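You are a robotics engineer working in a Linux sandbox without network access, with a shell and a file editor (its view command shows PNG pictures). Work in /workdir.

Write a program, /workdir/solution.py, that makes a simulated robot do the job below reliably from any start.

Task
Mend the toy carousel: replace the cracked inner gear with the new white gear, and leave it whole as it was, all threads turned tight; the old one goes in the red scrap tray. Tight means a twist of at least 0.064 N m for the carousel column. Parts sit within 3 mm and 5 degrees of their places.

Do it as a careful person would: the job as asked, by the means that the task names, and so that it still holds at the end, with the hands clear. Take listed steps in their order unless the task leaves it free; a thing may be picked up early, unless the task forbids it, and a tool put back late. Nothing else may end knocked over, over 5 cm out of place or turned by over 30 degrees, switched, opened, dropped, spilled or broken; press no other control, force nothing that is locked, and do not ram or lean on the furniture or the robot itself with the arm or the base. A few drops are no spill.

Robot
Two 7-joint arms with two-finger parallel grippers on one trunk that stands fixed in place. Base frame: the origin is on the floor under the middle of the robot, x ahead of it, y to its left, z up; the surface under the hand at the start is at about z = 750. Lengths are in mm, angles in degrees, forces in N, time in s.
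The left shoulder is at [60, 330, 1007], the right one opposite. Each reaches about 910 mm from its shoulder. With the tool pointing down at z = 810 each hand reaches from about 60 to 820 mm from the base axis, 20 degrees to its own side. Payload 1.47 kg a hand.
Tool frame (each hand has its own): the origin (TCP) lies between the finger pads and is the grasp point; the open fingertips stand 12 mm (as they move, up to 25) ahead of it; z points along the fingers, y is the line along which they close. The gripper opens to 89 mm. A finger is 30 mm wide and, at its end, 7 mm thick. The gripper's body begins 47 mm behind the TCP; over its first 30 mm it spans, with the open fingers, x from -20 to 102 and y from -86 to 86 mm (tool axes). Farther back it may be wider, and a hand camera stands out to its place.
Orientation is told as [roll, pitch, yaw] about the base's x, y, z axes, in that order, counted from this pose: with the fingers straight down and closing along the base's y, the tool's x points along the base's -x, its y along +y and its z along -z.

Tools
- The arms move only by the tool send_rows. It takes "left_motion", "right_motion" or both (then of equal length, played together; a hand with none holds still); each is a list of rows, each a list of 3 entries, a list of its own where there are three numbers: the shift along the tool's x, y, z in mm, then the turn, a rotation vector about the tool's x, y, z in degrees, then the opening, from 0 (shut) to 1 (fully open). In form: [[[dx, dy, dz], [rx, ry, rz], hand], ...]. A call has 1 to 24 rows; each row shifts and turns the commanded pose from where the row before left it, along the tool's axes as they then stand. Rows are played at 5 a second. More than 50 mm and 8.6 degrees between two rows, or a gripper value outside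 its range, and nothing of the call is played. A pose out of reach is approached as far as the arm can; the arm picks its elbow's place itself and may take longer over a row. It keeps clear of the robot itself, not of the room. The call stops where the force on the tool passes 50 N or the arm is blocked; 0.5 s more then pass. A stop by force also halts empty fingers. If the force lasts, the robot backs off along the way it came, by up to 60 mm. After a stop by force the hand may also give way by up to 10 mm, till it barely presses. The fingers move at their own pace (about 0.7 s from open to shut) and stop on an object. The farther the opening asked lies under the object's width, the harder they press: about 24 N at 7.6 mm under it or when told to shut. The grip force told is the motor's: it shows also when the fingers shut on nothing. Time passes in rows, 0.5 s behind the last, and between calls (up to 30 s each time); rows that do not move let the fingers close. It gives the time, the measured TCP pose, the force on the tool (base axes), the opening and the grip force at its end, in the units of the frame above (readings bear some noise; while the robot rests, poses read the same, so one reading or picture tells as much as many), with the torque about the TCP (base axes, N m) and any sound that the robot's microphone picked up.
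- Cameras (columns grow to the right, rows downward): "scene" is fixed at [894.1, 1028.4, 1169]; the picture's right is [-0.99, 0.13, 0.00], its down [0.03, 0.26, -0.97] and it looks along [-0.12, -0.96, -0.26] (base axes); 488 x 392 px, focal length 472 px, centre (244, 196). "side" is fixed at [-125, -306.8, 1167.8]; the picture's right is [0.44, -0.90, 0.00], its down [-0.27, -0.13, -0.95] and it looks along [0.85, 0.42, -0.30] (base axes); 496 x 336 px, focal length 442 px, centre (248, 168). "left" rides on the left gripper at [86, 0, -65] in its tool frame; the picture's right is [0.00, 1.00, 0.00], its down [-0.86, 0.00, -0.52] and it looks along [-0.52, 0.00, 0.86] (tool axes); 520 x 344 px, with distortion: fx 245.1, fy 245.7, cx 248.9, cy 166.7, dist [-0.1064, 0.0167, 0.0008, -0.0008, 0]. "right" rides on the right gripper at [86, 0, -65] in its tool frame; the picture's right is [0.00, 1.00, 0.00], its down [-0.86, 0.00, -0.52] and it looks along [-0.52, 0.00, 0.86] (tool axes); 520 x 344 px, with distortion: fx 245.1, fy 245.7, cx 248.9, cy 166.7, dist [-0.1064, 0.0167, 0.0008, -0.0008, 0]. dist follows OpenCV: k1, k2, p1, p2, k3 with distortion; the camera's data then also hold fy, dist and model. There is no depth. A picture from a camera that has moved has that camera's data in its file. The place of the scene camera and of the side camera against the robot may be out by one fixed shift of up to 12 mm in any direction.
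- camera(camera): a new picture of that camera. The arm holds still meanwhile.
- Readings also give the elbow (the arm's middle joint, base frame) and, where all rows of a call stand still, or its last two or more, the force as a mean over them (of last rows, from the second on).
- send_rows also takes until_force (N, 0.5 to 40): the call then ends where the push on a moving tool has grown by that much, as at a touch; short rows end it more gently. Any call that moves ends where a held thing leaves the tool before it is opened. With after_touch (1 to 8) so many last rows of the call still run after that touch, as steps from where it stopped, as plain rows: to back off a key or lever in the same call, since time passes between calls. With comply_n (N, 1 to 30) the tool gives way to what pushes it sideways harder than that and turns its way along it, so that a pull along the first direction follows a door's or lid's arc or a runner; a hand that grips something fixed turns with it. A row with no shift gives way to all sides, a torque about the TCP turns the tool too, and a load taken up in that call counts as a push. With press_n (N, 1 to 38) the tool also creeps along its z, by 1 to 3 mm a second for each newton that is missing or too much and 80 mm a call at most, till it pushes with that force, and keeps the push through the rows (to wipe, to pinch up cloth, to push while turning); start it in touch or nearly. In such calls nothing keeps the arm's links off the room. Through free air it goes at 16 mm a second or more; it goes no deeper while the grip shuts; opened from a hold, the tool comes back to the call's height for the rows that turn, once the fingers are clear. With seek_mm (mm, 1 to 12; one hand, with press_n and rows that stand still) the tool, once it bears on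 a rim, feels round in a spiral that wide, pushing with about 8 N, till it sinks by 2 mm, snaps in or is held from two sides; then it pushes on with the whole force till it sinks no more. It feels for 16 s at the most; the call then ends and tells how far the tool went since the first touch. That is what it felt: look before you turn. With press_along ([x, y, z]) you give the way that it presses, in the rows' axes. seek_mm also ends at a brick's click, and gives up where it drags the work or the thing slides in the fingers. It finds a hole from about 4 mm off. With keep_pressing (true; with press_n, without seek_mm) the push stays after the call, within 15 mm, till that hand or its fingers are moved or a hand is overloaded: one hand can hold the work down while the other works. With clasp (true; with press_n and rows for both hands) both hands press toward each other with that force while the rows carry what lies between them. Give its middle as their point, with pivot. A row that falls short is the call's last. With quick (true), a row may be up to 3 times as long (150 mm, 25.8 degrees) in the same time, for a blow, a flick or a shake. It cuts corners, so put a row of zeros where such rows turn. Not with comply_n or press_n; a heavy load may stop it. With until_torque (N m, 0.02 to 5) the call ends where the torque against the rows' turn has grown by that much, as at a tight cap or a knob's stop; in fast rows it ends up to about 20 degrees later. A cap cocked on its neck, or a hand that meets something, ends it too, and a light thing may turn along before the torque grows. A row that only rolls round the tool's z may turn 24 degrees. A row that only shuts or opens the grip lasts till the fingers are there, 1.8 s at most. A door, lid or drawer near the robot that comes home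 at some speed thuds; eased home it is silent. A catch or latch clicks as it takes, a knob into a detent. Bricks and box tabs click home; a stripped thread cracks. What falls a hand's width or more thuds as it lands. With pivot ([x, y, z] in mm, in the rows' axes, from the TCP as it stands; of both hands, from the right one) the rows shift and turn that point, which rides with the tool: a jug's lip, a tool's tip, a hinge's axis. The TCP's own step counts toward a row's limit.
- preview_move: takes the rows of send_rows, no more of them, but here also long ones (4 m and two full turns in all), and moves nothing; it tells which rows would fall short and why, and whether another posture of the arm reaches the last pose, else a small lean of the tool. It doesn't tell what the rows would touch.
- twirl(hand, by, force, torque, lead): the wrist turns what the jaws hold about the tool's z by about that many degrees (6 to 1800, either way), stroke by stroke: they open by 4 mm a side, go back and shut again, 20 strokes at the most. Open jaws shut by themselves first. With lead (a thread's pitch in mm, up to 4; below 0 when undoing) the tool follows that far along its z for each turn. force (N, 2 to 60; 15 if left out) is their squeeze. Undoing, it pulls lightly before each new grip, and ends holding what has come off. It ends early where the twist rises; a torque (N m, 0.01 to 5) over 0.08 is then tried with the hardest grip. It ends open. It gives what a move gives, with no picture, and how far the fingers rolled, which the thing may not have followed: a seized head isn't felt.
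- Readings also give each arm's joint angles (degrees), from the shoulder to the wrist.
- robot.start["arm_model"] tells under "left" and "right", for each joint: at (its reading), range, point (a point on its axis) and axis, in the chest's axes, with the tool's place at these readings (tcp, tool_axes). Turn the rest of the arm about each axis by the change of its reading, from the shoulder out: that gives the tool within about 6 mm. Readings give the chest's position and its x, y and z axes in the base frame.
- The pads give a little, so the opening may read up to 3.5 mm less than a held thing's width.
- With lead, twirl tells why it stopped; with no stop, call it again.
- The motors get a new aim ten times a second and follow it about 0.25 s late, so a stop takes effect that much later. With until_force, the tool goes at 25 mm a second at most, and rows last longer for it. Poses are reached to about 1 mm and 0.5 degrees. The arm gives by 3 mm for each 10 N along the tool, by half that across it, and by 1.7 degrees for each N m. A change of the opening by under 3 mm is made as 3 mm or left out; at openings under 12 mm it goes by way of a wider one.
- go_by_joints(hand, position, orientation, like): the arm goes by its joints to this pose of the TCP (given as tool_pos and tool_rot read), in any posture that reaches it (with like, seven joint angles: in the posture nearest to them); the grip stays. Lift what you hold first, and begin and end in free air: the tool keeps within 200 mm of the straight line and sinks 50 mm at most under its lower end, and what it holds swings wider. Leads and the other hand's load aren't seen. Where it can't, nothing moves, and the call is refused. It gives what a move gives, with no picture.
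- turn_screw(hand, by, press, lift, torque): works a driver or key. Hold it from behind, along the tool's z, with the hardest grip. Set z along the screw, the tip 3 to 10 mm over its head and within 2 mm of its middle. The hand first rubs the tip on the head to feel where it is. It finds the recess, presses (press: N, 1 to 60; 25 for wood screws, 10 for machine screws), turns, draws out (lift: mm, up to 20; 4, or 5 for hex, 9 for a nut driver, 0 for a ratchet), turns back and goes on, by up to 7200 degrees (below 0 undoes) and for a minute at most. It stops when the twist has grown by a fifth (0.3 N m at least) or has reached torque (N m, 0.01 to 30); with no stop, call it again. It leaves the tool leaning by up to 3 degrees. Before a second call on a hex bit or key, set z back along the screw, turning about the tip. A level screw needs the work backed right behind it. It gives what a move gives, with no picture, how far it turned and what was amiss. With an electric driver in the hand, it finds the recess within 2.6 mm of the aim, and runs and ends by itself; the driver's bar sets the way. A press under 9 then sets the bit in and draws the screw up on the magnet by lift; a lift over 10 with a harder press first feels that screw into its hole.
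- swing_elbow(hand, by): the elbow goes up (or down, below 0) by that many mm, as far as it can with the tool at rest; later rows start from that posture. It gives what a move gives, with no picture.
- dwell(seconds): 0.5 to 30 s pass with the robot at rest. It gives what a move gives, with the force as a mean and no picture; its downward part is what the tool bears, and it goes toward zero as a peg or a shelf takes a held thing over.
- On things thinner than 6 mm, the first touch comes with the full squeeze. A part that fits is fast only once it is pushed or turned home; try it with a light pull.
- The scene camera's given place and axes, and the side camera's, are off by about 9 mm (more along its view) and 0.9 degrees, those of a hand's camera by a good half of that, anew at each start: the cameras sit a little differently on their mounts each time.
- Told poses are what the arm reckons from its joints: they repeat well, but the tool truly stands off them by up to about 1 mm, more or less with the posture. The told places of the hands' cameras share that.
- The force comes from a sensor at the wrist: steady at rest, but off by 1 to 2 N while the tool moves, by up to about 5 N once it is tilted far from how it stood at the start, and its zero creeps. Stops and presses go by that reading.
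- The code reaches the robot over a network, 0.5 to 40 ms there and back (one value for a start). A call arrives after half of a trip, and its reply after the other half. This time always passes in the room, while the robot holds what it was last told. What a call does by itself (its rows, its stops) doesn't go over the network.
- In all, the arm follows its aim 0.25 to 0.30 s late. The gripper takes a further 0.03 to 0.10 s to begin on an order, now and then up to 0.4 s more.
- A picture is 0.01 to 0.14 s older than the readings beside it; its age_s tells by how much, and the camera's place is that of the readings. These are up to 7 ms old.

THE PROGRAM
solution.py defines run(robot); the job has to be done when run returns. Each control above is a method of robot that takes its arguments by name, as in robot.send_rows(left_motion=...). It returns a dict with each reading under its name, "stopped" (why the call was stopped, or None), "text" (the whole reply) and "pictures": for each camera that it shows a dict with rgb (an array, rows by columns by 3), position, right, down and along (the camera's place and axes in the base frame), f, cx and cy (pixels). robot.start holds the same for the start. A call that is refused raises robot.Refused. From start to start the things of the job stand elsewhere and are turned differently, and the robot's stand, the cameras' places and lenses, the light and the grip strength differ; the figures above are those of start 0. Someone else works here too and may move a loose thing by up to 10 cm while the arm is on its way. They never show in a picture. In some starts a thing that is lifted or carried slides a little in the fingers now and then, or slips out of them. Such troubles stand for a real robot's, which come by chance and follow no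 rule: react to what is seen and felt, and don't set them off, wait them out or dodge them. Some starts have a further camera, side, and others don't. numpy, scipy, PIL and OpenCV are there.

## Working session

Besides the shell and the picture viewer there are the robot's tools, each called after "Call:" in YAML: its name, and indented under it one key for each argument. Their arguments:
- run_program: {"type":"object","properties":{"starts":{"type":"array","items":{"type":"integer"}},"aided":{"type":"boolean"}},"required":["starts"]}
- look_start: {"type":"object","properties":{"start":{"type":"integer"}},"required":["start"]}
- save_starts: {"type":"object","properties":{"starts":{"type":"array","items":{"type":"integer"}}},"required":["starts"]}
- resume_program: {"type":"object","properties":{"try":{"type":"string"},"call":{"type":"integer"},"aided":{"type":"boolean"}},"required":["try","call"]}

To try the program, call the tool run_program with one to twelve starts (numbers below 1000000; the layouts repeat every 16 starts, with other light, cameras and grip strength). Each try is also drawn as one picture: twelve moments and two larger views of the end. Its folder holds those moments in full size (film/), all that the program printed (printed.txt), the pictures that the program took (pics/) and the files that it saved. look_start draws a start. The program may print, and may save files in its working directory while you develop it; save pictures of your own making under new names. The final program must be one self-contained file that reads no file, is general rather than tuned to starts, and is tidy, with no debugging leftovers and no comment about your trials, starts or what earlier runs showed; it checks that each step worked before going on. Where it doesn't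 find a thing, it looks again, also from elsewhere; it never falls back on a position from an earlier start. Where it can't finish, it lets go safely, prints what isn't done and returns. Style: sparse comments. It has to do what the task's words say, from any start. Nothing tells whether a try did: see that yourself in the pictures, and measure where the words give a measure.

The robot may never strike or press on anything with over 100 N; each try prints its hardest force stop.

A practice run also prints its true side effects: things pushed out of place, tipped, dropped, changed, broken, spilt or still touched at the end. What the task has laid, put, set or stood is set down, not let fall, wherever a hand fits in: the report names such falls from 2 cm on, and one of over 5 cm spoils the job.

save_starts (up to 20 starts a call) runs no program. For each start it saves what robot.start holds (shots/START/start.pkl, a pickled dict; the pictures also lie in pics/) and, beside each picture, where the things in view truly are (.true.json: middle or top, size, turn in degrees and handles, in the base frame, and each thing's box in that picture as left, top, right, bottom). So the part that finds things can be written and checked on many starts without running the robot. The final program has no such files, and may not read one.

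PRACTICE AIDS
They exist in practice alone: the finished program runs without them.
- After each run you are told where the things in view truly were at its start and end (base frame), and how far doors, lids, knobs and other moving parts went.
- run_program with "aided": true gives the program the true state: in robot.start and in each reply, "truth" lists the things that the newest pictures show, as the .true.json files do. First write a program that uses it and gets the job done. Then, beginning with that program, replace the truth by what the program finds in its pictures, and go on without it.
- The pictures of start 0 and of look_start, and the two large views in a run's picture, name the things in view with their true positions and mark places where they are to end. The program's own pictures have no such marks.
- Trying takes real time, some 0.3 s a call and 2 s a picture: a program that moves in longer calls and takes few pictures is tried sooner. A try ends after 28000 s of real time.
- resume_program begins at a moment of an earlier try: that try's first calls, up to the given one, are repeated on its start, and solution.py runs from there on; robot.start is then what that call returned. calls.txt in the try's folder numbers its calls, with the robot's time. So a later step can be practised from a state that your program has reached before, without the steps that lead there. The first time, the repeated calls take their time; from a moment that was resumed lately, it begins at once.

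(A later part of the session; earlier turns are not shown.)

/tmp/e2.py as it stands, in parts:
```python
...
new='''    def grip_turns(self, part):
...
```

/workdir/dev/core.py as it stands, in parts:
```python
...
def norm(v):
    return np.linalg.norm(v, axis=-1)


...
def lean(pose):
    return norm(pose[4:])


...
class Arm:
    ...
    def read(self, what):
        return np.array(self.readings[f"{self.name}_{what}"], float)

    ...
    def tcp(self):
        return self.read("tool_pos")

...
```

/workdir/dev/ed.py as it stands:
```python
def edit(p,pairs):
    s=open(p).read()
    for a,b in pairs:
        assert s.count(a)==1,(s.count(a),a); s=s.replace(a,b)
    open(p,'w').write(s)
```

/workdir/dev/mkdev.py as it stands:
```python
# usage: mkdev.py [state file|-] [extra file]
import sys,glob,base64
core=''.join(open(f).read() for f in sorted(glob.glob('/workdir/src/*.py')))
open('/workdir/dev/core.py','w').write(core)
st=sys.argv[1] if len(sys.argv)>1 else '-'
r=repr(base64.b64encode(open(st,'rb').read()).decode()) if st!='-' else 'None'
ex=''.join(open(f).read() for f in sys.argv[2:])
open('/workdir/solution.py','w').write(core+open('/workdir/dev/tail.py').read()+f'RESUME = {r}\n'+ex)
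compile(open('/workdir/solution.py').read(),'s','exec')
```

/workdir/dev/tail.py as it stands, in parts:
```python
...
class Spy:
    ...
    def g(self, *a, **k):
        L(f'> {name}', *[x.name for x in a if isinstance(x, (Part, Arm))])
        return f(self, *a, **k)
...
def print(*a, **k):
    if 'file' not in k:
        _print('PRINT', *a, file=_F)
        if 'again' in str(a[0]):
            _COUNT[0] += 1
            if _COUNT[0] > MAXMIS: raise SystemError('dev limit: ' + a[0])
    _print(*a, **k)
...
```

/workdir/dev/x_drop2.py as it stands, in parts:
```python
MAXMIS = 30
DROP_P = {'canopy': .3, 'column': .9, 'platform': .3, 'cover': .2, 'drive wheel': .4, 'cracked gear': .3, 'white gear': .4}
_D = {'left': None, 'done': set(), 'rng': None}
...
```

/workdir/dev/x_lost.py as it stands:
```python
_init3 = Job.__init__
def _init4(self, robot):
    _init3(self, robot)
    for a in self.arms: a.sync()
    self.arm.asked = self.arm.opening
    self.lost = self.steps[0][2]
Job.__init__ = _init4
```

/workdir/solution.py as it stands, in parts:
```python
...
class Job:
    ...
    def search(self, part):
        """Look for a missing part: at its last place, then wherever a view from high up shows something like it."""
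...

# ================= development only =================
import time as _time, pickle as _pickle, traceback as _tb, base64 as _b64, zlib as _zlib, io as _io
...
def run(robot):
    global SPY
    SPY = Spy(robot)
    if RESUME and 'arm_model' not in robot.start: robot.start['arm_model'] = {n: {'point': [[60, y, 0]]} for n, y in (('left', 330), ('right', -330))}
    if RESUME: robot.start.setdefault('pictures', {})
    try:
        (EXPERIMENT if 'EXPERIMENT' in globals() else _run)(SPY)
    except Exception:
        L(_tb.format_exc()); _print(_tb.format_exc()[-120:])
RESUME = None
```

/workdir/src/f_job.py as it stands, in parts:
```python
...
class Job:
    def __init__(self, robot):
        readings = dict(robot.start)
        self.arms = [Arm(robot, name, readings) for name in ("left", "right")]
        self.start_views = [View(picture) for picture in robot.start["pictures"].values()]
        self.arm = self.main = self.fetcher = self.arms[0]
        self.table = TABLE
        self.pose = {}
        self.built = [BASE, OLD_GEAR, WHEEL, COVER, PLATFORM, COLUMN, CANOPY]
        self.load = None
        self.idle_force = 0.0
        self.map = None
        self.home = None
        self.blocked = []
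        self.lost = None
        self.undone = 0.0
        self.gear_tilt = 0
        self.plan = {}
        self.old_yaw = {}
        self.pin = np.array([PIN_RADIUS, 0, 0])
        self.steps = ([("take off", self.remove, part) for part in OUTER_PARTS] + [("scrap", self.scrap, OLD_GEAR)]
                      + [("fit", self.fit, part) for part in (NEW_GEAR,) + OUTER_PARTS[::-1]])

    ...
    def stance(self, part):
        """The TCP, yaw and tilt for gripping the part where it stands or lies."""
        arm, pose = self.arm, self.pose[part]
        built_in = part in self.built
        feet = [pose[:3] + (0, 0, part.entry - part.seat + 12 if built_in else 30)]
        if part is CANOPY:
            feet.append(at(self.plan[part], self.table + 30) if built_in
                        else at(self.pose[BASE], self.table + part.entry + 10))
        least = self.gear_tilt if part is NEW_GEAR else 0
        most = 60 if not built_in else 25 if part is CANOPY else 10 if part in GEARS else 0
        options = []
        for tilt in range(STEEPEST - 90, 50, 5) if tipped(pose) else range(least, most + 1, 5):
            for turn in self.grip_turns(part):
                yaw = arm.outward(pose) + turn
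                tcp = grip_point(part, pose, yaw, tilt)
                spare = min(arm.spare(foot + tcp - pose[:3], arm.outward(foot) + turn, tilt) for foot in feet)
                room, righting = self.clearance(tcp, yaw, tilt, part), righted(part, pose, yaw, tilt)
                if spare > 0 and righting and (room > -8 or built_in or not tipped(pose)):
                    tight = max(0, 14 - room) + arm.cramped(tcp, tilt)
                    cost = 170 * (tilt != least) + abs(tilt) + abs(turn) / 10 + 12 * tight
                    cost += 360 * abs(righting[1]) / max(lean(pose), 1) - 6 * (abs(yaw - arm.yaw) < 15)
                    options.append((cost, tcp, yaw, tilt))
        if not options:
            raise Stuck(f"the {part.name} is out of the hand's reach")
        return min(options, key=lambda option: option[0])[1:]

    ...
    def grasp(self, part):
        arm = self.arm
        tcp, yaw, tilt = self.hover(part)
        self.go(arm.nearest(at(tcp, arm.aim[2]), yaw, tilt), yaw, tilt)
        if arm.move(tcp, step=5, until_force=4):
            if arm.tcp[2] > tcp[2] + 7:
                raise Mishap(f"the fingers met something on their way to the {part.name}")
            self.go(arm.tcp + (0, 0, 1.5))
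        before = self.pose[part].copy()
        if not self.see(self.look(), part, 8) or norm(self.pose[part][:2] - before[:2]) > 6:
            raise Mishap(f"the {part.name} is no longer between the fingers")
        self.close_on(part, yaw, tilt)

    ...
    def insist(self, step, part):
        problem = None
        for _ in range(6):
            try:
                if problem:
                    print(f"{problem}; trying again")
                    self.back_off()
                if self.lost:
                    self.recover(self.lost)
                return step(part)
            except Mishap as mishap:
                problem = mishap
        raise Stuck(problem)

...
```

View /workdir/runs/051_start145/pics/473_left.png

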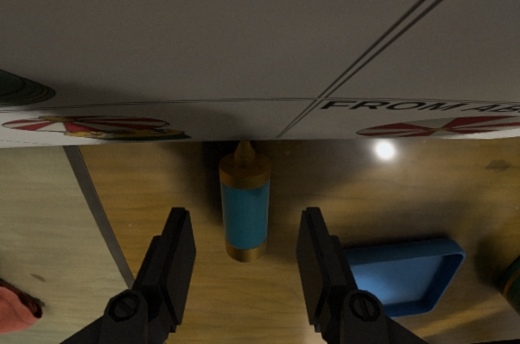

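```bash
cd /workdir; sed -n 62,126p src/d_scene.py
```

```text
    def bare(self):
        """Cells that are smooth wood in some view and nothing else, but for glare, in any; and the cells seen."""
        wood, other, rough, seen = np.zeros((4,) + self.cells.shape[:2])
        for view in self.views:
            tinted = (abs(view.hue - 40) < 13) & (view.saturation < 0.78)
            is_wood = tinted & (view.saturation > 0.4)
            usual = np.median(view.value[is_wood]) if is_wood.any() else 255
            is_wood |= tinted & (view.saturation > 0.24) & (view.value > usual)
            glare = (view.saturation < 0.4) & (tinted | (view.value > 0.9 * usual))
            level = np.log(view.value + 15)
            detail = ndimage.maximum_filter(abs(level - cv2.GaussianBlur(level, (0, 0), 2)), 5)
            kinds, clear = self.seen(view, np.float32(np.dstack([is_wood, ~is_wood & ~glare, detail > 0.075])), TABLE)
            for count, kind in zip((wood, other, rough), np.moveaxis(kinds, -1, 0)):
                count += clear & (kind > 0.5)
            seen += clear
        taken = ndimage.binary_opening((other > 0) | (wood == 0) | (rough > seen / 2), np.ones((2, 2)))
        patches, _ = ndimage.label(taken)
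        return ~taken | (np.bincount(patches.ravel())[patches] < 25), seen > 0

    def measure(self, known):
        """Work out the room around each cell and where the clutter is, given circles that aren't clutter."""
        bare, seen = self.bare()
        for xy, radius in known:
            bare |= norm(self.cells - xy) < radius
        self.room = ndimage.distance_transform_edt(np.pad(bare, 1))[1:-1, 1:-1] * self.STEP
        tops, _ = ndimage.label(self.room > 12)
        areas = np.bincount(tops[tops > 0])
        self.room[areas[tops] < 500] = 0
        top = tops == areas.argmax()
        hull = cv2.convexHull(np.argwhere(top)[:, ::-1].astype(np.int32))
        self.own_top = cv2.fillConvexPoly(np.zeros(top.shape, np.uint8), hull, 1) > 0
        patches, _ = ndimage.label(self.own_top & ndimage.binary_opening(~bare & seen, iterations=4))
        self.clutter = self.cells[patches > 0]
        self.heaps = self.cells[(patches > 0) & (np.bincount(patches.ravel())[patches] > 500)]

    def is_open(self, xy):
        """Whether a part could stand here: on the table and not among the heaps of clutter."""
        on_table = (self.own_top | (self.room > 20))[norm(self.cells - xy[:2]) < 16].any()
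        return on_table and norm(self.heaps - xy[:2]).min(initial=np.inf) > 18

    def patches(self, paint, z, bluntness):
        """The cells of each patch of this paint at this height, and how many of them are holes in it."""
        seen = [self.seen(view, view.paint(paint), z) for view in self.views]
        painted = sum(match * clear for match, clear in seen) > sum(clear for _, clear in seen) / 2
        labels, count = ndimage.label(ndimage.binary_opening(ndimage.binary_fill_holes(painted), iterations=bluntness))
        return [(self.cells[labels == k], (~painted[labels == k]).sum()) for k in range(1, count + 1)]

    def columns(self):
        """The middle of each teal patch of the column's size, the nearest first."""
        middles = [cells.mean(0) for cells, _ in self.patches("pure teal", TABLE + 28, 1) if 10 < len(cells) < 190]
        return sorted(middles, key=lambda xy: norm(xy - self.centre))

    def trays(self, paint, loaded=False):
        """The middle and yaw of each near patch of this paint with a tray's size and shape, the likeliest first."""
        found = []
        for cells, holes in self.patches(paint, TABLE + 12, 4):
            middle, sides, yaw = cv2.minAreaRect(np.float32(cells))
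            short, long = np.sort(sides) + self.STEP
            flaw = abs(short - 102) + abs(long - 112) + 150 * abs(0.95 - len(cells) * self.STEP ** 2 / (short * long))
            flaw += max(0, norm(middle - self.centre) - 350) / 5 + 30 * (loaded and holes < 40)
            if flaw < 70:
                found.append((flaw, np.array(middle), yaw))
        return [place for _, *place in sorted(found, key=lambda f: f[0])]
```

```bash
cd /workdir; cat > /tmp/e5.py <<'EOF'
from ed import edit
edit('src/f_job.py', [
('''        self.blocked = []
''','''        self.blocked = []
        self.bumps = []
'''),
('''                    cost += 360 * abs(righting[1]) / max(lean(pose), 1) - 6 * (abs(yaw - arm.yaw) < 15)
''','''                    cost += 360 * abs(righting[1]) / max(lean(pose), 1) - 6 * (abs(yaw - arm.yaw) < 15)
                    cost += 150 * sum(norm(tcp - place) < 25 and abs(yaw - way) < 30 for place, way in self.bumps)
'''),
('''            if arm.tcp[2] > tcp[2] + 7:
''','''            if arm.tcp[2] > tcp[2] + 7:
                self.bumps.append((tcp, yaw))
'''),
])
EOF
PYTHONPATH=dev python /tmp/e5.py; awk 'length>120' src/*.py
sed -i 's/self.lost = self.steps\[0\]\[2\]/self.lost = _ALL[_SKIP[0].split(" ", 1)[1]]/' dev/x_lost.py
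python dev/mkdev.py runs/049_start145/state_374.bin dev/x_lost.py
```

```text
(no output)
```

Call:
resume_program:
  try: "049_start145"
  call: 393
  aided: true

```text
start 145: the program ran to its end; ended at 754 s after 206 calls; force stops 0; side effects: none; picture: runs/052_start145/film.png
truly, at the start (base frame, mm): carousel base middle [479.0, 370.0, 804.0], turned -72.0 degrees; white gear middle [476.0, 582.0, 766.0], turned -85.0 degrees; carousel cover middle [479.0, 370.0, 799.0], turned -72.0 degrees; horse platform middle [479.0, 370.0, 855.0], turned -72.0 degrees; striped canopy middle [479.0, 370.0, 941.0], turned -72.0 degrees; carousel column middle [479.0, 370.0, 888.0], turned -72.0 degrees; scrap tray top [532.0, 147.0, 754.0], turned -79.0 degrees; red scrap tray middle [532.0, 147.0, 759.0], turned -79.0 degrees; blue spares dish middle [476.0, 582.0, 759.0], turned -85.0 degrees
truly, at the end (base frame, mm): carousel base middle [480.0, 370.0, 804.0], turned -75.0 degrees; carousel cover middle [481.0, 371.0, 799.0], turned -76.0 degrees; horse platform middle [480.0, 371.0, 855.0], turned -76.0 degrees; striped canopy middle [480.0, 370.0, 941.0], turned -73.0 degrees; carousel column middle [480.0, 370.0, 889.0], turned 151.0 degrees; cracked inner gear middle [533.0, 146.0, 766.0], turned -21.0 degrees; scrap tray top [532.0, 147.0, 754.0], turned -79.0 degrees; blue spares dish middle [476.0, 582.0, 759.0], turned -85.0 degrees
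truly, parts that move: drive stick turns from 0 (shut) to 25 (open) degrees: -0 at the start, -0 to -0 on the way, -0 at the end; front wheels turns from 0 (shut) to 360 (open) degrees: 0 at the start, 0 to 0 on the way, 0 at the end; rear wheels turns from 0 (shut) to 360 (open) degrees: 0 at the start, 0 to 0 on the way, 0 at the end
the fingers met something on their way to the column; trying again
the column is tight at 0.11 N m
```

```bash
cd /workdir; python dev/mkdev.py runs/049_start143/state_291.bin dev/x_lost.py; grep -v "^#.*pic" runs/052_start145/log.txt | grep -E "^>|PRINT|see column" | cut -c1-130 | sed -n 18,40p
```

```text
> hover column
   see column True [543.8 716.5 765.5 0.0] moved 0.8 ERR [-41.2 0.5] true [585.0, 716.0, 765.0] yaw 89.0 tilt 90
   see column True [544.0 716.8 765.8 0.0] moved 0.4 ERR [-41.0 0.8] true [585.0, 716.0, 765.0] yaw 89.0 tilt 90
> set_down
   see column True [368.2 489.4 765.0 -151.9] moved 2.4 ERR [37.2 19.4] true [331.0, 470.0, 765.0] yaw -63.0 tilt 90
> grasp column
> hover column
   see column True [368.3 489.5 764.6 -151.9] moved 0.2 ERR [37.3 19.5] true [331.0, 470.0, 765.0] yaw -63.0 tilt 90
   see column True [367.9 490.1 765.1 -151.9] moved 0.7 ERR [36.9 20.1] true [331.0, 470.0, 765.0] yaw -63.0 tilt 90
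> set_down
   see column True [472.0 713.8 750.0 28.6] moved 0.7 ERR [-0.0 -0.2] true [472.0, 714.0, 792.0] yaw 78.0 tilt 0
> grasp column
> hover column
> stow left
   see column True [471.7 714.0 749.9 28.6] moved 0.3 ERR [-0.3 -0.0] true [472.0, 714.0, 792.0] yaw 78.0 tilt 0
   see column True [471.5 713.9 750.2 28.6] moved 0.2 ERR [-0.5 -0.1] true [472.0, 714.0, 792.0] yaw 78.0 tilt 0
> line_up column
> slide_on column
> tighten
> column_holds
> regrip
   see column True [477.0 372.9 850.5 -118.6] moved 0.2 ERR [0.0 0.9] true [477.0, 372.0, 892.0] yaw -70.0 tilt 0
> regrip
```

Call:
resume_program:
  try: "049_start143"
  call: 311
  aided: true

```text
start 143: the program ran to its end; ended at 794 s after 279 calls; force stops 0; side effects: none; picture: runs/053_start143/film.png
truly, at the start (base frame, mm): carousel base middle [468.0, 378.0, 804.0], turned -113.0 degrees; white gear middle [463.0, 651.0, 766.0], turned -92.0 degrees; carousel cover middle [468.0, 378.0, 799.0], turned -113.0 degrees; horse platform middle [468.0, 378.0, 855.0], turned -113.0 degrees; striped canopy middle [468.0, 378.0, 941.0], turned -113.0 degrees; carousel column middle [468.0, 378.0, 888.0], turned -113.0 degrees; scrap tray top [478.0, 125.0, 754.0], turned -87.0 degrees; red scrap tray middle [478.0, 125.0, 759.0], turned -87.0 degrees; blue spares dish middle [463.0, 651.0, 759.0], turned -92.0 degrees
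truly, at the end (base frame, mm): carousel base middle [466.0, 378.0, 804.0], turned -111.0 degrees; white gear middle [453.0, 344.0, 782.0], turned -57.0 degrees; carousel cover middle [465.0, 377.0, 799.0], turned -112.0 degrees; horse platform middle [466.0, 378.0, 855.0], turned -112.0 degrees; striped canopy middle [466.0, 378.0, 941.0], turned -112.0 degrees; carousel column middle [466.0, 378.0, 889.0], turned 99.0 degrees; cracked inner gear middle [478.0, 131.0, 766.0], turned 153.0 degrees; scrap tray top [481.0, 131.0, 754.0], turned -89.0 degrees; blue spares dish middle [463.0, 651.0, 759.0], turned -92.0 degrees
truly, parts that move: drive stick turns from 0 (shut) to 25 (open) degrees: -0 at the start, -0 to -0 on the way, -0 at the end; front wheels turns from 0 (shut) to 360 (open) degrees: 0 at the start, 0 to 0 on the way, 0 at the end; rear wheels turns from 0 (shut) to 360 (open) degrees: 0 at the start, 0 to 0 on the way, 0 at the end; pink box lid turns from 0 (shut) to 115 (open) degrees: -0 at the start, -0 to -0 on the way, -0 at the end
the fingers met something on their way to the drive wheel; trying again
the fingers met something on their way to the drive wheel; trying again
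the column is tight at 0.11 N m
```

```bash
cd /workdir; grep -v "^#.*pic" runs/053_start143/log.txt | grep -E "^>|PRINT|see drive|STOP" | cut -c1-150 | sed -n 8,42p;  python dev/mkdev.py runs/049_start146/state_428.bin dev/x_lost.py
```

```text
   see drive wheel True [406.6 48.6 783.9 0.0] moved 0.1 ERR [-22.4 8.6] true [429.0, 40.0, 771.0] yaw -62.0 tilt 117
> fetch drive wheel
> grasp drive wheel
> hover drive wheel
   see drive wheel True [406.0 47.7 784.3 0.0] moved 1.0 ERR [-23.0 7.7] true [429.0, 40.0, 771.0] yaw -62.0 tilt 117
#310 t452 l10 until_force=4 p[449.5 33.0 806.8] r[0.2 -25.5 161.5] F[0.4 0.7 0.4] T[-0.090 0.050 0.060] w41.8 f0.5 STOP TOUCH as was asked; the comman
PRINT the fingers met something on their way to the drive wheel; trying again
> back_off
> fetch drive wheel
> grasp drive wheel
> hover drive wheel
   see drive wheel True [404.4 48.0 785.6 0.0] moved 1.7 ERR [-22.6 8.0] true [427.0, 40.0, 771.0] yaw -61.0 tilt 117
#322 t467 l10 until_force=4 p[443.2 35.5 784.0] r[0.1 0.2 -18.1] F[0.1 0.5 1.3] T[0.000 0.050 0.030] w41.0 f0.4 STOP TOUCH as was asked; the commanded
PRINT the fingers met something on their way to the drive wheel; trying again
> back_off
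> fetch drive wheel
> grasp drive wheel
> hover drive wheel
   see drive wheel True [406.9 46.9 785.2 0.0] moved 2.7 ERR [-20.1 6.9] true [427.0, 40.0, 771.0] yaw -61.0 tilt 117
   see drive wheel True [403.8 47.1 784.5 0.0] moved 3.0 ERR [-22.2 8.1] true [426.0, 39.0, 771.0] yaw -61.0 tilt 117
> set_down
#346 t508 l12 until_force=3 p[375.6 766.4 800.7] r[0.3 62.1 -125.7] F[0.6 0.5 0.7] T[-0.070 0.100 0.040] w20.5 f27.9 STOP TOUCH as was asked; the comm
   see drive wheel True [373.4 764.2 754.3 73.3] moved 2.3 ERR [-9.6 -10.8] true [383.0, 775.0, 778.0] yaw -101.0 tilt 33
> grasp drive wheel
> hover drive wheel
> stow left
   see drive wheel True [373.3 763.4 754.7 73.3] moved 0.8 ERR [-9.7 -11.6] true [383.0, 775.0, 778.0] yaw -101.0 tilt 33
   see drive wheel True [374.5 763.6 755.4 73.3] moved 1.3 ERR [-8.5 -11.4] true [383.0, 775.0, 778.0] yaw -101.0 tilt 33
> set_down
#370 t543 l12 until_force=3 p[336.3 661.3 806.5] r[-0.2 30.0 -129.8] F[0.1 0.2 1.0] T[-0.030 0.020 0.010] w20.5 f27.6 STOP TOUCH as was asked; the com
   see drive wheel True [338.9 664.9 750.3 73.6] moved 1.3 ERR [-1.1 -0.1] true [340.0, 665.0, 777.0] yaw -106.0 tilt 0
> grasp drive wheel
> hover drive wheel
> stow left
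   see drive wheel True [338.8 664.6 749.4 73.6] moved 0.4 ERR [-1.2 -0.4] true [340.0, 665.0, 777.0] yaw -106.0 tilt 0
```

Call:
resume_program:
  try: "049_start146"
  call: 447
  aided: true

```text
start 146: the program ran to its end; ended at 814 s after 174 calls; force stops 0; side effects: none; picture: runs/054_start146/film.png
truly, at the start (base frame, mm): carousel base middle [656.0, 107.0, 804.0], turned -131.0 degrees; white gear middle [874.0, 251.0, 766.0], turned -107.0 degrees; carousel cover middle [656.0, 107.0, 799.0], turned -131.0 degrees; horse platform middle [656.0, 107.0, 855.0], turned -131.0 degrees; striped canopy middle [656.0, 107.0, 941.0], turned -131.0 degrees; carousel column middle [656.0, 107.0, 888.0], turned -131.0 degrees; scrap tray top [608.0, -82.0, 754.0], turned -143.0 degrees; red scrap tray middle [608.0, -82.0, 759.0], turned -143.0 degrees
truly, at the end (base frame, mm): carousel base middle [655.0, 106.0, 804.0], turned -131.0 degrees; white gear middle [632.0, 78.0, 782.0], turned -59.0 degrees; carousel cover middle [655.0, 106.0, 799.0], turned -130.0 degrees; horse platform middle [655.0, 107.0, 855.0], turned -142.0 degrees; striped canopy middle [655.0, 107.0, 941.0], turned -131.0 degrees; carousel column middle [655.0, 106.0, 889.0], turned 40.0 degrees; cracked inner gear middle [607.0, -82.0, 766.0], turned 136.0 degrees; scrap tray top [608.0, -82.0, 754.0], turned -143.0 degrees
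truly, parts that move: front wheels turns from 0 (shut) to 360 (open) degrees: 0 at the start, 0 to 0 on the way, 0 at the end; rear wheels turns from 0 (shut) to 360 (open) degrees: 0 at the start, 0 to 0 on the way, 0 at the end; pink box lid turns from 0 (shut) to 115 (open) degrees: -0 at the start, -0 to -0 on the way, -0 at the end; drive stick turns from 0 (shut) to 25 (open) degrees: -0 at the start, -0 to -0 on the way, -0 at the end
the column is tight at 0.11 N m
```

```bash
cd /workdir; sed -i "s/'drive wheel': .4/'drive wheel': .7/" dev/x_drop2.py; python dev/mkdev.py - dev/x_drop2.py
```

```text
(no output)
```

Call:
run_program:
  starts: [159,160,161,162,163,164,165,166,167,168]
  aided: true

```text
start 159: the program ran to its end; ended at 846 s after 687 calls; force stops 0; side effects: none; picture: runs/055_start159/film.png
truly, at the start (base frame, mm): carousel base middle [468.0, 378.0, 804.0], turned -113.0 degrees; white gear middle [463.0, 651.0, 766.0], turned -92.0 degrees; carousel cover middle [468.0, 378.0, 799.0], turned -113.0 degrees; horse platform middle [468.0, 378.0, 855.0], turned -113.0 degrees; striped canopy middle [468.0, 378.0, 941.0], turned -113.0 degrees; carousel column middle [468.0, 378.0, 888.0], turned -113.0 degrees; scrap tray top [478.0, 125.0, 754.0], turned -87.0 degrees; blue spares dish middle [463.0, 651.0, 759.0], turned -92.0 degrees; red scrap tray middle [478.0, 125.0, 759.0], turned -87.0 degrees; artificial plant middle [683.0, 484.0, 781.0], turned -129.0 degrees
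truly, at the end (base frame, mm): carousel base middle [468.0, 377.0, 804.0], turned -114.0 degrees; white gear middle [454.0, 344.0, 782.0], turned -52.0 degrees; carousel cover middle [468.0, 378.0, 799.0], turned -112.0 degrees; horse platform middle [468.0, 378.0, 855.0], turned -105.0 degrees; striped canopy middle [468.0, 377.0, 941.0], turned -113.0 degrees; carousel column middle [468.0, 377.0, 889.0], turned -26.0 degrees; cracked inner gear middle [476.0, 124.0, 766.0], turned 139.0 degrees; scrap tray top [478.0, 125.0, 754.0], turned -87.0 degrees; blue spares dish middle [463.0, 651.0, 759.0], turned -92.0 degrees
truly, parts that move: drive stick turns from 0 (shut) to 25 (open) degrees: -0 at the start, -0 to -0 on the way, -0 at the end; front wheels turns from 0 (shut) to 360 (open) degrees: 0 at the start, 0 to 0 on the way, 0 at the end; rear wheels turns from 0 (shut) to 360 (open) degrees: 0 at the start, 0 to 0 on the way, 0 at the end; light button slides from 0 (shut) to 3 (open) mm: -0 at the start, -0 to -0 on the way, -0 at the end
the canopy slipped out of the fingers; trying again
the drive wheel slipped out of the fingers; trying again
the cracked gear slipped out of the fingers; trying again
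the drive wheel slipped out of the fingers; trying again
the cover slipped out of the fingers; trying again
the platform slipped out of the fingers; trying again
the column slipped out of the fingers; trying again
the column is no longer between the fingers; trying again
the column is no longer between the fingers; trying again
the column is tight at 0.10 N m

start 160: the program ran to its end; ended at 426 s after 352 calls; force stops 0; side effects: none; picture: runs/055_start160/film.png
truly, at the start (base frame, mm): carousel base middle [592.0, 6.0, 804.0], turned -122.0 degrees; white gear middle [806.0, 197.0, 766.0], turned -134.0 degrees; carousel cover middle [592.0, 6.0, 799.0], turned -122.0 degrees; horse platform middle [592.0, 6.0, 855.0], turned -122.0 degrees; striped canopy middle [592.0, 6.0, 941.0], turned -122.0 degrees; carousel column middle [592.0, 6.0, 888.0], turned -122.0 degrees; scrap tray top [498.0, -185.0, 754.0], turned -160.0 degrees; red scrap tray middle [498.0, -185.0, 759.0], turned -160.0 degrees; rear wheels middle [691.0, -402.0, 765.0], turned to 0.0 degrees (shut 0.0, open 360.0)
truly, at the end (base frame, mm): carousel base middle [592.0, 6.0, 804.0], turned -122.0 degrees; white gear middle [806.0, 197.0, 766.0], turned -134.0 degrees; blue drive wheel middle [416.0, 13.0, 777.0], turned 138.0 degrees; carousel cover middle [647.0, 214.0, 771.0], turned -85.0 degrees; horse platform middle [335.0, -132.0, 781.0], turned 161.0 degrees; striped canopy middle [809.0, 365.0, 782.0], turned -88.0 degrees; carousel column middle [543.0, 141.0, 792.0], turned -40.0 degrees; cracked inner gear middle [602.0, -35.0, 783.0], turned -98.0 degrees; scrap tray top [498.0, -185.0, 754.0], turned -160.0 degrees
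truly, parts that move: rear wheels turns from 0 (shut) to 360 (open) degrees: 0 at the start, 0 to 0 on the way, 0 at the end; drive stick turns from 0 (shut) to 25 (open) degrees: -0 at the start, -0 to -0 on the way, -0 at the end; front wheels turns from 0 (shut) to 360 (open) degrees: 0 at the start, 0 to 0 on the way, 0 at the end
the cracked gear slipped out of the fingers; trying again
Stopped: the cracked gear was not found.
Not done: scrap the cracked gear; fit the white gear; fit the drive wheel; fit the cover; fit the platform; fit the column; fit the canopy

start 161: the program ran to its end; ended at 430 s after 356 calls; force stops 0; side effects: none; picture: runs/055_start161/film.png
truly, at the start (base frame, mm): carousel base middle [479.0, 370.0, 804.0], turned -72.0 degrees; white gear middle [476.0, 582.0, 766.0], turned -85.0 degrees; carousel cover middle [479.0, 370.0, 799.0], turned -72.0 degrees; horse platform middle [479.0, 370.0, 855.0], turned -72.0 degrees; striped canopy middle [479.0, 370.0, 941.0], turned -72.0 degrees; carousel column middle [479.0, 370.0, 888.0], turned -72.0 degrees; scrap tray top [532.0, 147.0, 754.0], turned -79.0 degrees; blue spares dish middle [476.0, 582.0, 759.0], turned -85.0 degrees; red scrap tray middle [532.0, 147.0, 759.0], turned -79.0 degrees
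truly, at the end (base frame, mm): carousel base middle [479.0, 372.0, 804.0], turned -73.0 degrees; white gear middle [476.0, 582.0, 766.0], turned -85.0 degrees; blue drive wheel middle [526.0, 715.0, 777.0], turned -9.0 degrees; carousel cover middle [382.0, 731.0, 771.0], turned 18.0 degrees; horse platform middle [383.0, 50.0, 781.0], turned -177.0 degrees; striped canopy middle [695.0, 196.0, 782.0], turned -90.0 degrees; carousel column middle [375.0, 482.0, 792.0], turned 40.0 degrees; cracked inner gear middle [515.0, 341.0, 789.0], turned -86.0 degrees; scrap tray top [532.0, 147.0, 754.0], turned -79.0 degrees; blue spares dish middle [476.0, 582.0, 759.0], turned -85.0 degrees
truly, parts that move: drive stick turns from 0 (shut) to 25 (open) degrees: -0 at the start, -0 to -0 on the way, -0 at the end; rear wheels turns from 0 (shut) to 360 (open) degrees: 0 at the start, 0 to 0 on the way, 0 at the end; front wheels turns from 0 (shut) to 360 (open) degrees: 0 at the start, 0 to 0 on the way, 0 at the end
the drive wheel slipped out of the fingers; trying again
the cracked gear slipped out of the fingers; trying again
Stopped: the cracked gear was not found.
Not done: scrap the cracked gear; fit the white gear; fit the drive wheel; fit the cover; fit the platform; fit the column; fit the canopy

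start 162: the program ran to its end; ended at 891 s after 671 calls; force stops 0; side effects: none; picture: runs/055_start162/film.png
truly, at the start (base frame, mm): carousel base middle [656.0, 107.0, 804.0], turned -131.0 degrees; white gear middle [874.0, 251.0, 766.0], turned -107.0 degrees; carousel cover middle [656.0, 107.0, 799.0], turned -131.0 degrees; horse platform middle [656.0, 107.0, 855.0], turned -131.0 degrees; striped canopy middle [656.0, 107.0, 941.0], turned -131.0 degrees; carousel column middle [656.0, 107.0, 888.0], turned -131.0 degrees; scrap tray top [608.0, -82.0, 754.0], turned -143.0 degrees; red scrap tray middle [608.0, -82.0, 759.0], turned -143.0 degrees
truly, at the end (base frame, mm): carousel base middle [656.0, 106.0, 804.0], turned -133.0 degrees; white gear middle [631.0, 80.0, 782.0], turned -46.0 degrees; carousel cover middle [656.0, 106.0, 799.0], turned -114.0 degrees; horse platform middle [657.0, 106.0, 855.0], turned -133.0 degrees; striped canopy middle [656.0, 106.0, 941.0], turned -130.0 degrees; carousel column middle [656.0, 106.0, 889.0], turned 60.0 degrees; cracked inner gear middle [608.0, -82.0, 766.0], turned 144.0 degrees; scrap tray top [608.0, -82.0, 754.0], turned -143.0 degrees
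truly, parts that move: drive stick turns from 0 (shut) to 25 (open) degrees: -0 at the start, -0 to -0 on the way, -0 at the end; front wheels turns from 0 (shut) to 360 (open) degrees: 0 at the start, 0 to 0 on the way, 0 at the end; rear wheels turns from 0 (shut) to 360 (open) degrees: 0 at the start, 0 to 0 on the way, 0 at the end
the cover slipped out of the fingers; trying again
the white gear slipped out of the fingers; trying again
the cover slipped out of the fingers; trying again
the column slipped out of the fingers; trying again
the column is tight at 0.11 N m

start 163: the program ran to its end; ended at 716 s after 555 calls; force stops 0; side effects: none; picture: runs/055_start163/film.png
truly, at the start (base frame, mm): carousel base middle [665.0, 94.0, 804.0], turned -154.0 degrees; white gear middle [824.0, 240.0, 766.0], turned -150.0 degrees; carousel cover middle [665.0, 94.0, 799.0], turned -154.0 degrees; horse platform middle [665.0, 94.0, 855.0], turned -154.0 degrees; striped canopy middle [665.0, 94.0, 941.0], turned -154.0 degrees; carousel column middle [665.0, 94.0, 888.0], turned -154.0 degrees; scrap tray top [500.0, -36.0, 754.0], turned -141.0 degrees; red scrap tray middle [500.0, -36.0, 759.0], turned -141.0 degrees
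truly, at the end (base frame, mm): carousel base middle [663.0, 93.0, 804.0], turned -152.0 degrees; white gear middle [631.0, 76.0, 782.0], turned -93.0 degrees; carousel cover middle [663.0, 94.0, 799.0], turned -152.0 degrees; horse platform middle [663.0, 94.0, 855.0], turned -153.0 degrees; striped canopy middle [663.0, 94.0, 941.0], turned -155.0 degrees; carousel column middle [663.0, 93.0, 889.0], turned 43.0 degrees; cracked inner gear middle [499.0, -36.0, 766.0], turned 141.0 degrees; scrap tray top [500.0, -36.0, 754.0], turned -141.0 degrees
truly, parts that move: drive stick turns from 0 (shut) to 25 (open) degrees: -0 at the start, -0 to -0 on the way, -0 at the end; rear wheels turns from 0 (shut) to 360 (open) degrees: 0 at the start, 0 to 0 on the way, 0 at the end; front wheels turns from 0 (shut) to 360 (open) degrees: 0 at the start, 0 to 0 on the way, 0 at the end
the platform slipped out of the fingers; trying again
the drive wheel slipped out of the fingers; trying again
the column slipped out of the fingers; trying again
the column is tight at 0.11 N m

start 164: the program ran to its end; ended at 839 s after 614 calls; force stops 0; side effects: none; picture: runs/055_start164/film.png
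truly, at the start (base frame, mm): carousel base middle [642.0, -142.0, 804.0], turned -139.0 degrees; white gear middle [819.0, 165.0, 766.0], turned -159.0 degrees; carousel cover middle [642.0, -142.0, 799.0], turned -139.0 degrees; horse platform middle [642.0, -142.0, 855.0], turned -139.0 degrees; striped canopy middle [642.0, -142.0, 941.0], turned -139.0 degrees; carousel column middle [642.0, -142.0, 888.0], turned -139.0 degrees; scrap tray top [485.0, -232.0, 754.0], turned -125.0 degrees; red scrap tray middle [485.0, -232.0, 759.0], turned -125.0 degrees
truly, at the end (base frame, mm): carousel base middle [643.0, -142.0, 804.0], turned -141.0 degrees; white gear middle [615.0, -164.0, 782.0], turned 165.0 degrees; blue drive wheel middle [643.0, -141.0, 797.0], turned -136.0 degrees; carousel cover middle [644.0, -141.0, 799.0], turned -139.0 degrees; horse platform middle [644.0, -141.0, 855.0], turned -142.0 degrees; striped canopy middle [643.0, -142.0, 941.0], turned -140.0 degrees; carousel column middle [643.0, -142.0, 889.0], turned 99.0 degrees; cracked inner gear middle [485.0, -232.0, 766.0], turned -167.0 degrees; scrap tray top [485.0, -232.0, 754.0], turned -125.0 degrees
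truly, parts that move: rear wheels turns from 0 (shut) to 360 (open) degrees: 0 at the start, 0 to 0 on the way, 0 at the end; drive stick turns from 0 (shut) to 25 (open) degrees: -0 at the start, -0 to -0 on the way, -0 at the end; front wheels turns from 0 (shut) to 360 (open) degrees: 0 at the start, 0 to 0 on the way, 0 at the end; light button slides from 0 (shut) to 3 (open) mm: -0 at the start, -0 to -0 on the way, -0 at the end; pink box lid turns from 0 (shut) to 115 (open) degrees: -0 at the start, -0 to -0 on the way, -0 at the end
the cover slipped out of the fingers; trying again
the drive wheel slipped out of the fingers; trying again
the column slipped out of the fingers; trying again
the column is tight at 0.11 N m

start 165: the program ran to its end; ended at 756 s after 582 calls; force stops 0; side effects: none; picture: runs/055_start165/film.png
truly, at the start (base frame, mm): carousel base middle [647.0, 126.0, 804.0], turned -132.0 degrees; white gear middle [759.0, 356.0, 766.0], turned -75.0 degrees; carousel cover middle [647.0, 126.0, 799.0], turned -132.0 degrees; horse platform middle [647.0, 126.0, 855.0], turned -132.0 degrees; striped canopy middle [647.0, 126.0, 941.0], turned -132.0 degrees; carousel column middle [647.0, 126.0, 888.0], turned -132.0 degrees; scrap tray top [697.0, -118.0, 754.0], turned -51.0 degrees
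truly, at the end (base frame, mm): carousel base middle [647.0, 125.0, 804.0], turned -139.0 degrees; white gear middle [620.0, 101.0, 782.0], turned 56.0 degrees; carousel cover middle [648.0, 125.0, 799.0], turned -142.0 degrees; horse platform middle [647.0, 124.0, 855.0], turned -140.0 degrees; striped canopy middle [648.0, 125.0, 941.0], turned -132.0 degrees; carousel column middle [647.0, 125.0, 889.0], turned 59.0 degrees; cracked inner gear middle [695.0, -117.0, 766.0], turned 138.0 degrees; scrap tray top [697.0, -118.0, 754.0], turned -51.0 degrees
truly, parts that move: drive stick turns from 0 (shut) to 25 (open) degrees: -0 at the start, -0 to -0 on the way, -0 at the end; rear wheels turns from 0 (shut) to 360 (open) degrees: 0 at the start, 0 to 0 on the way, 0 at the end; front wheels turns from 0 (shut) to 360 (open) degrees: 0 at the start, 0 to 0 on the way, 0 at the end
the drive wheel slipped out of the fingers; trying again
the drive wheel slipped out of the fingers; trying again
the platform slipped out of the fingers; trying again
the column slipped out of the fingers; trying again
the column is tight at 0.11 N m

start 166: the program ran to its end; ended at 940 s after 717 calls; force stops 0; side effects: none; picture: runs/055_start166/film.png
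truly, at the start (base frame, mm): carousel base middle [631.0, -63.0, 804.0], turned -92.0 degrees; white gear middle [821.0, 85.0, 766.0], turned -148.0 degrees; carousel cover middle [631.0, -63.0, 799.0], turned -92.0 degrees; horse platform middle [631.0, -63.0, 855.0], turned -92.0 degrees; striped canopy middle [631.0, -63.0, 941.0], turned -92.0 degrees; carousel column middle [631.0, -63.0, 888.0], turned -92.0 degrees; scrap tray top [568.0, -263.0, 754.0], turned -139.0 degrees
truly, at the end (base frame, mm): carousel base middle [632.0, -63.0, 804.0], turned -92.0 degrees; white gear middle [631.0, -99.0, 782.0], turned -69.0 degrees; blue drive wheel middle [632.0, -62.0, 797.0], turned -95.0 degrees; carousel cover middle [633.0, -62.0, 799.0], turned -93.0 degrees; horse platform middle [633.0, -62.0, 855.0], turned 176.0 degrees; striped canopy middle [633.0, -63.0, 941.0], turned -93.0 degrees; carousel column middle [632.0, -63.0, 889.0], turned 28.0 degrees; cracked inner gear middle [574.0, -259.0, 766.0], turned -172.0 degrees; scrap tray top [575.0, -260.0, 754.0], turned -139.0 degrees
truly, parts that move: drive stick turns from 0 (shut) to 25 (open) degrees: -0 at the start, -0 to -0 on the way, -0 at the end; rear wheels turns from 0 (shut) to 360 (open) degrees: 0 at the start, 0 to 0 on the way, 0 at the end; front wheels turns from 0 (shut) to 360 (open) degrees: 0 at the start, 0 to 0 on the way, 0 at the end
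the white gear slipped out of the fingers; trying again
the cover slipped out of the fingers; trying again
the column slipped out of the fingers; trying again
the fingers met something on their way to the column; trying again
the fingers met something on their way to the column; trying again
the fingers met something on their way to the column; trying again
the column is tight at 0.11 N m
the canopy slipped out of the fingers; trying again

start 167: the program ran to its end; ended at 740 s after 606 calls; force stops 0; side effects: none; picture: runs/055_start167/film.png
truly, at the start (base frame, mm): carousel base middle [676.0, 140.0, 804.0], turned -107.0 degrees; white gear middle [773.0, 334.0, 766.0], turned -83.0 degrees; carousel cover middle [676.0, 140.0, 799.0], turned -107.0 degrees; horse platform middle [676.0, 140.0, 855.0], turned -107.0 degrees; striped canopy middle [676.0, 140.0, 941.0], turned -107.0 degrees; carousel column middle [676.0, 140.0, 888.0], turned -107.0 degrees; scrap tray top [683.0, -107.0, 754.0], turned -93.0 degrees
truly, at the end (base frame, mm): carousel base middle [675.0, 139.0, 804.0], turned -107.0 degrees; white gear middle [664.0, 104.0, 782.0], turned 86.0 degrees; carousel cover middle [674.0, 138.0, 799.0], turned -106.0 degrees; horse platform middle [674.0, 139.0, 855.0], turned -108.0 degrees; striped canopy middle [674.0, 139.0, 941.0], turned -106.0 degrees; carousel column middle [675.0, 139.0, 889.0], turned 92.0 degrees; cracked inner gear middle [682.0, -108.0, 766.0], turned -35.0 degrees; scrap tray top [683.0, -107.0, 754.0], turned -93.0 degrees
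truly, parts that move: drive stick turns from 0 (shut) to 25 (open) degrees: -0 at the start, -0 to -0 on the way, -0 at the end; rear wheels turns from 0 (shut) to 360 (open) degrees: 0 at the start, 0 to 0 on the way, 0 at the end
the drive wheel slipped out of the fingers; trying again
the white gear slipped out of the fingers; trying again
the drive wheel slipped out of the fingers; trying again
the platform slipped out of the fingers; trying again
the column slipped out of the fingers; trying again
the column is tight at 0.11 N m

start 168: the program ran to its end; ended at 722 s after 604 calls; force stops 0; side effects: none; picture: runs/055_start168/film.png
truly, at the start (base frame, mm): carousel base middle [679.0, 58.0, 804.0], turned 164.0 degrees; white gear middle [921.0, 201.0, 766.0], turned -135.0 degrees; carousel cover middle [679.0, 58.0, 799.0], turned 164.0 degrees; horse platform middle [679.0, 58.0, 855.0], turned 164.0 degrees; striped canopy middle [679.0, 58.0, 941.0], turned 164.0 degrees; carousel column middle [679.0, 58.0, 888.0], turned 164.0 degrees; scrap tray top [541.0, -152.0, 754.0], turned -108.0 degrees; red scrap tray middle [541.0, -152.0, 759.0], turned -108.0 degrees
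truly, at the end (base frame, mm): carousel base middle [679.0, 59.0, 804.0], turned 166.0 degrees; white gear middle [644.0, 68.0, 782.0], turned -175.0 degrees; carousel cover middle [679.0, 58.0, 799.0], turned 167.0 degrees; horse platform middle [680.0, 59.0, 855.0], turned 163.0 degrees; striped canopy middle [679.0, 58.0, 941.0], turned 164.0 degrees; carousel column middle [679.0, 59.0, 889.0], turned -12.0 degrees; cracked inner gear middle [541.0, -151.0, 766.0], turned 135.0 degrees; scrap tray top [541.0, -152.0, 754.0], turned -108.0 degrees
truly, parts that move: drive stick turns from 0 (shut) to 25 (open) degrees: -0 at the start, -0 to -0 on the way, -0 at the end; front wheels turns from 0 (shut) to 360 (open) degrees: 0 at the start, 0 to 0 on the way, 0 at the end; rear wheels turns from 0 (shut) to 360 (open) degrees: 0 at the start, 0 to 0 on the way, 0 at the end
the cover slipped out of the fingers; trying again
the drive wheel slipped out of the fingers; trying again
the platform slipped out of the fingers; trying again
the column slipped out of the fingers; trying again
the column is tight at 0.11 N m
```

```bash
cd /workdir; for s in 160 161; do awk '/DROP scrap/{f=1} f' runs/055_start$s/log.txt | grep -v "spot " | cut -c1-140 | sed -n 1,22p | grep -E "DROP|pic|see|height|>"; done; grep -h "DROP scrap" -A14 runs/04[69]_*/log.txt runs/055_*/log.txt | grep -E "DROP|height_over|see cracked" | cut -c1-150
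```

```text
DROP scrap cracked gear after 35
> back_off
> recover cracked gear
#253 pic left
   height_over 17.4 score 0.07
> search cracked gear
#257 pic left
> inspect cracked gear
DROP scrap cracked gear after 46
> back_off
> recover cracked gear
#275 pic left
   height_over 16.5 score 0.06
> search cracked gear
#279 pic left
> inspect cracked gear
DROP scrap cracked gear after 62
   height_over 2.7 score 0.76
DROP scrap cracked gear after 71
   height_over -0.0 score 0.57
DROP scrap cracked gear after 48
   height_over 0.9 score 0.72
DROP scrap cracked gear after 35
   height_over 17.4 score 0.07
DROP scrap cracked gear after 46
   height_over 16.5 score 0.06
```

```bash
cd /workdir; python - <<'EOF'
from PIL import Image
a=Image.open('runs/055_start160/pics/253_left.png'); b=Image.open('runs/055_start161/pics/275_left.png')
o=Image.new('RGB',(1040,500))
for i,im in enumerate((a,b)): o.paste(im.crop((120,40,380,290)).resize((520,500),Image.LANCZOS),(520*i,0))
o.save('/tmp/g.png')
EOF
for s in 160 161; do awk '/DROP scrap/{f=1} f' runs/055_start$s/truth.txt | head -0; grep -o "'cracked gear': {[^}]*}" runs/055_start$s/truth.txt | tail -1 | cut -c1-250; done
```

```text
'cracked gear': {'name': 'cracked inner gear', 'centre': [602.0, -35.0, 783.0], 'size': [40.0, 40.0, 25.0], 'yaw': -98.0, 'tilt': 123, 'foot_top_z': [755.0, 810.0]}
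'cracked gear': {'name': 'cracked inner gear', 'centre': [515.0, 341.0, 789.0], 'size': [40.0, 40.0, 25.0], 'yaw': -86.0, 'tilt': 95, 'foot_top_z': [763.0, 814.0]}Traceback (most recent call last):
  File "<stdin>", line 2, in <module>
    fp = builtins.open(filename, "rb")
FileNotFoundError: [Errno 2] No such file or directory: 'runs/055_start160/pics/253_left.png'
```

View /tmp/g.png

```text
The path /tmp/g.png does not exist. Please provide a valid path.
```

```bash
cd /workdir; python - <<'EOF'
from PIL import Image
import glob,re
o=Image.new('RGB',(1040,500))
for i,(s,n) in enumerate(((160,253),(161,275))):
    k=[int(m) for m in re.findall(r'^#(\d+) pic',open(f'runs/055_start{s}/log.txt').read(),re.M)].index(n)
    f=sorted(glob.glob(f'runs/055_start{s}/pics/*_left.png')+glob.glob(f'runs/055_start{s}/pics/*_right.png'))
    f=[x for x in f if not x.split('/')[-1].startswith('000')][k]; print(f)
    o.paste(Image.open(f).crop((120,40,380,290)).resize((520,500),Image.LANCZOS),(520*i,0))
o.save('/tmp/g.png')
EOF
```

```text
runs/055_start160/pics/288_left.png
runs/055_start161/pics/312_left.png
```

View /tmp/g.png

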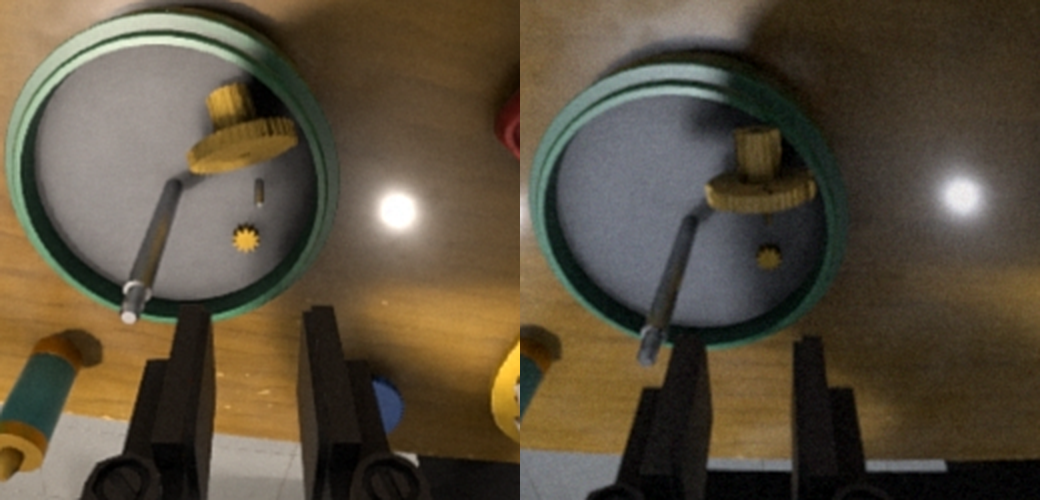

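```bash
cd /workdir; python - <<'EOF'
import glob,re,os,collections
n=0;c=collections.Counter()
for d in sorted(glob.glob('runs/0[2-5]*_start*')):
    if not os.path.exists(d+'/printed.txt') or not os.path.exists(d+'/solution.py'): continue
    src=open(d+'/solution.py').read()
    if 'DROP' in src or 'slack' in src.split('development only')[-1] and 'development only' in src or re.search(r"RESUME = '",src) or 'EXPERIMENT' in src.split('RESUME = ')[-1] and 'RESUME' in src: continue
    if int(d[5:8])<30: continue
    n+=1
    p=[l for l in open(d+'/printed.txt').read().split('\n') if 'again' in l or 'Stopped' in l]
    if p: print(d[5:],'|'.join(x.replace('; trying again','').replace(' out of the fingers','') for x in p)[:170])
print(n)
EOF
```

```text
030_start29 the cover slipped
030_start31 the drive wheel slipped
030_start37 the canopy slipped
035_start78 the cracked gear is no longer between the fingers
035_start82 the cover slipped|Stopped: the cover was not found.
038_start84 the fingers did not close on the cracked gear
038_start85 the white gear does not sit in its place|the white gear does not sit in its place
038_start92 the drive wheel is no longer between the fingers
038_start93 the cover slipped
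039_start102 the white gear slipped
039_start105 the platform slipped
040_start111 the cracked gear is no longer between the fingers|the cracked gear is no longer between the fingers
040_start112 Stopped: the white gear is out of reach.
041_start115 the column slipped|Stopped: the column was not found.
042_start129 Stopped: data taken.
042_start130 Stopped: data taken.
042_start131 Stopped: data taken.
042_start132 the cover slipped|Stopped: data taken.
042_start133 Stopped: data taken.
042_start134 Stopped: data taken.
042_start135 Stopped: data taken.
042_start136 Stopped: data taken.
042_start137 Stopped: data taken.
042_start138 Stopped: data taken.
042_start139 Stopped: data taken.
042_start140 Stopped: data taken.
050_start156 the drive wheel slipped|the platform slipped
86
```

```bash
cd /workdir; python - <<'EOF'
import sys; sys.path.insert(0,'dev')
from ed import edit
edit('src/f_job.py', [("        problem = None\n        for _ in range(6):", "        problem = None\n        for _ in range(8):")])
EOF
cat src/*.py > solution.py; cp -r src dev/src_056; awk 'length>120' solution.py; python -c "import solution"; grep -n -i "truth\|open(\|debug\|start [0-9]" solution.py
```

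```text
595:    def is_open(self, xy):
1131:            fresh = (xy for xy in places if self.map.is_open(xy) and all(norm(xy - p) > r for p, r in taken))
```

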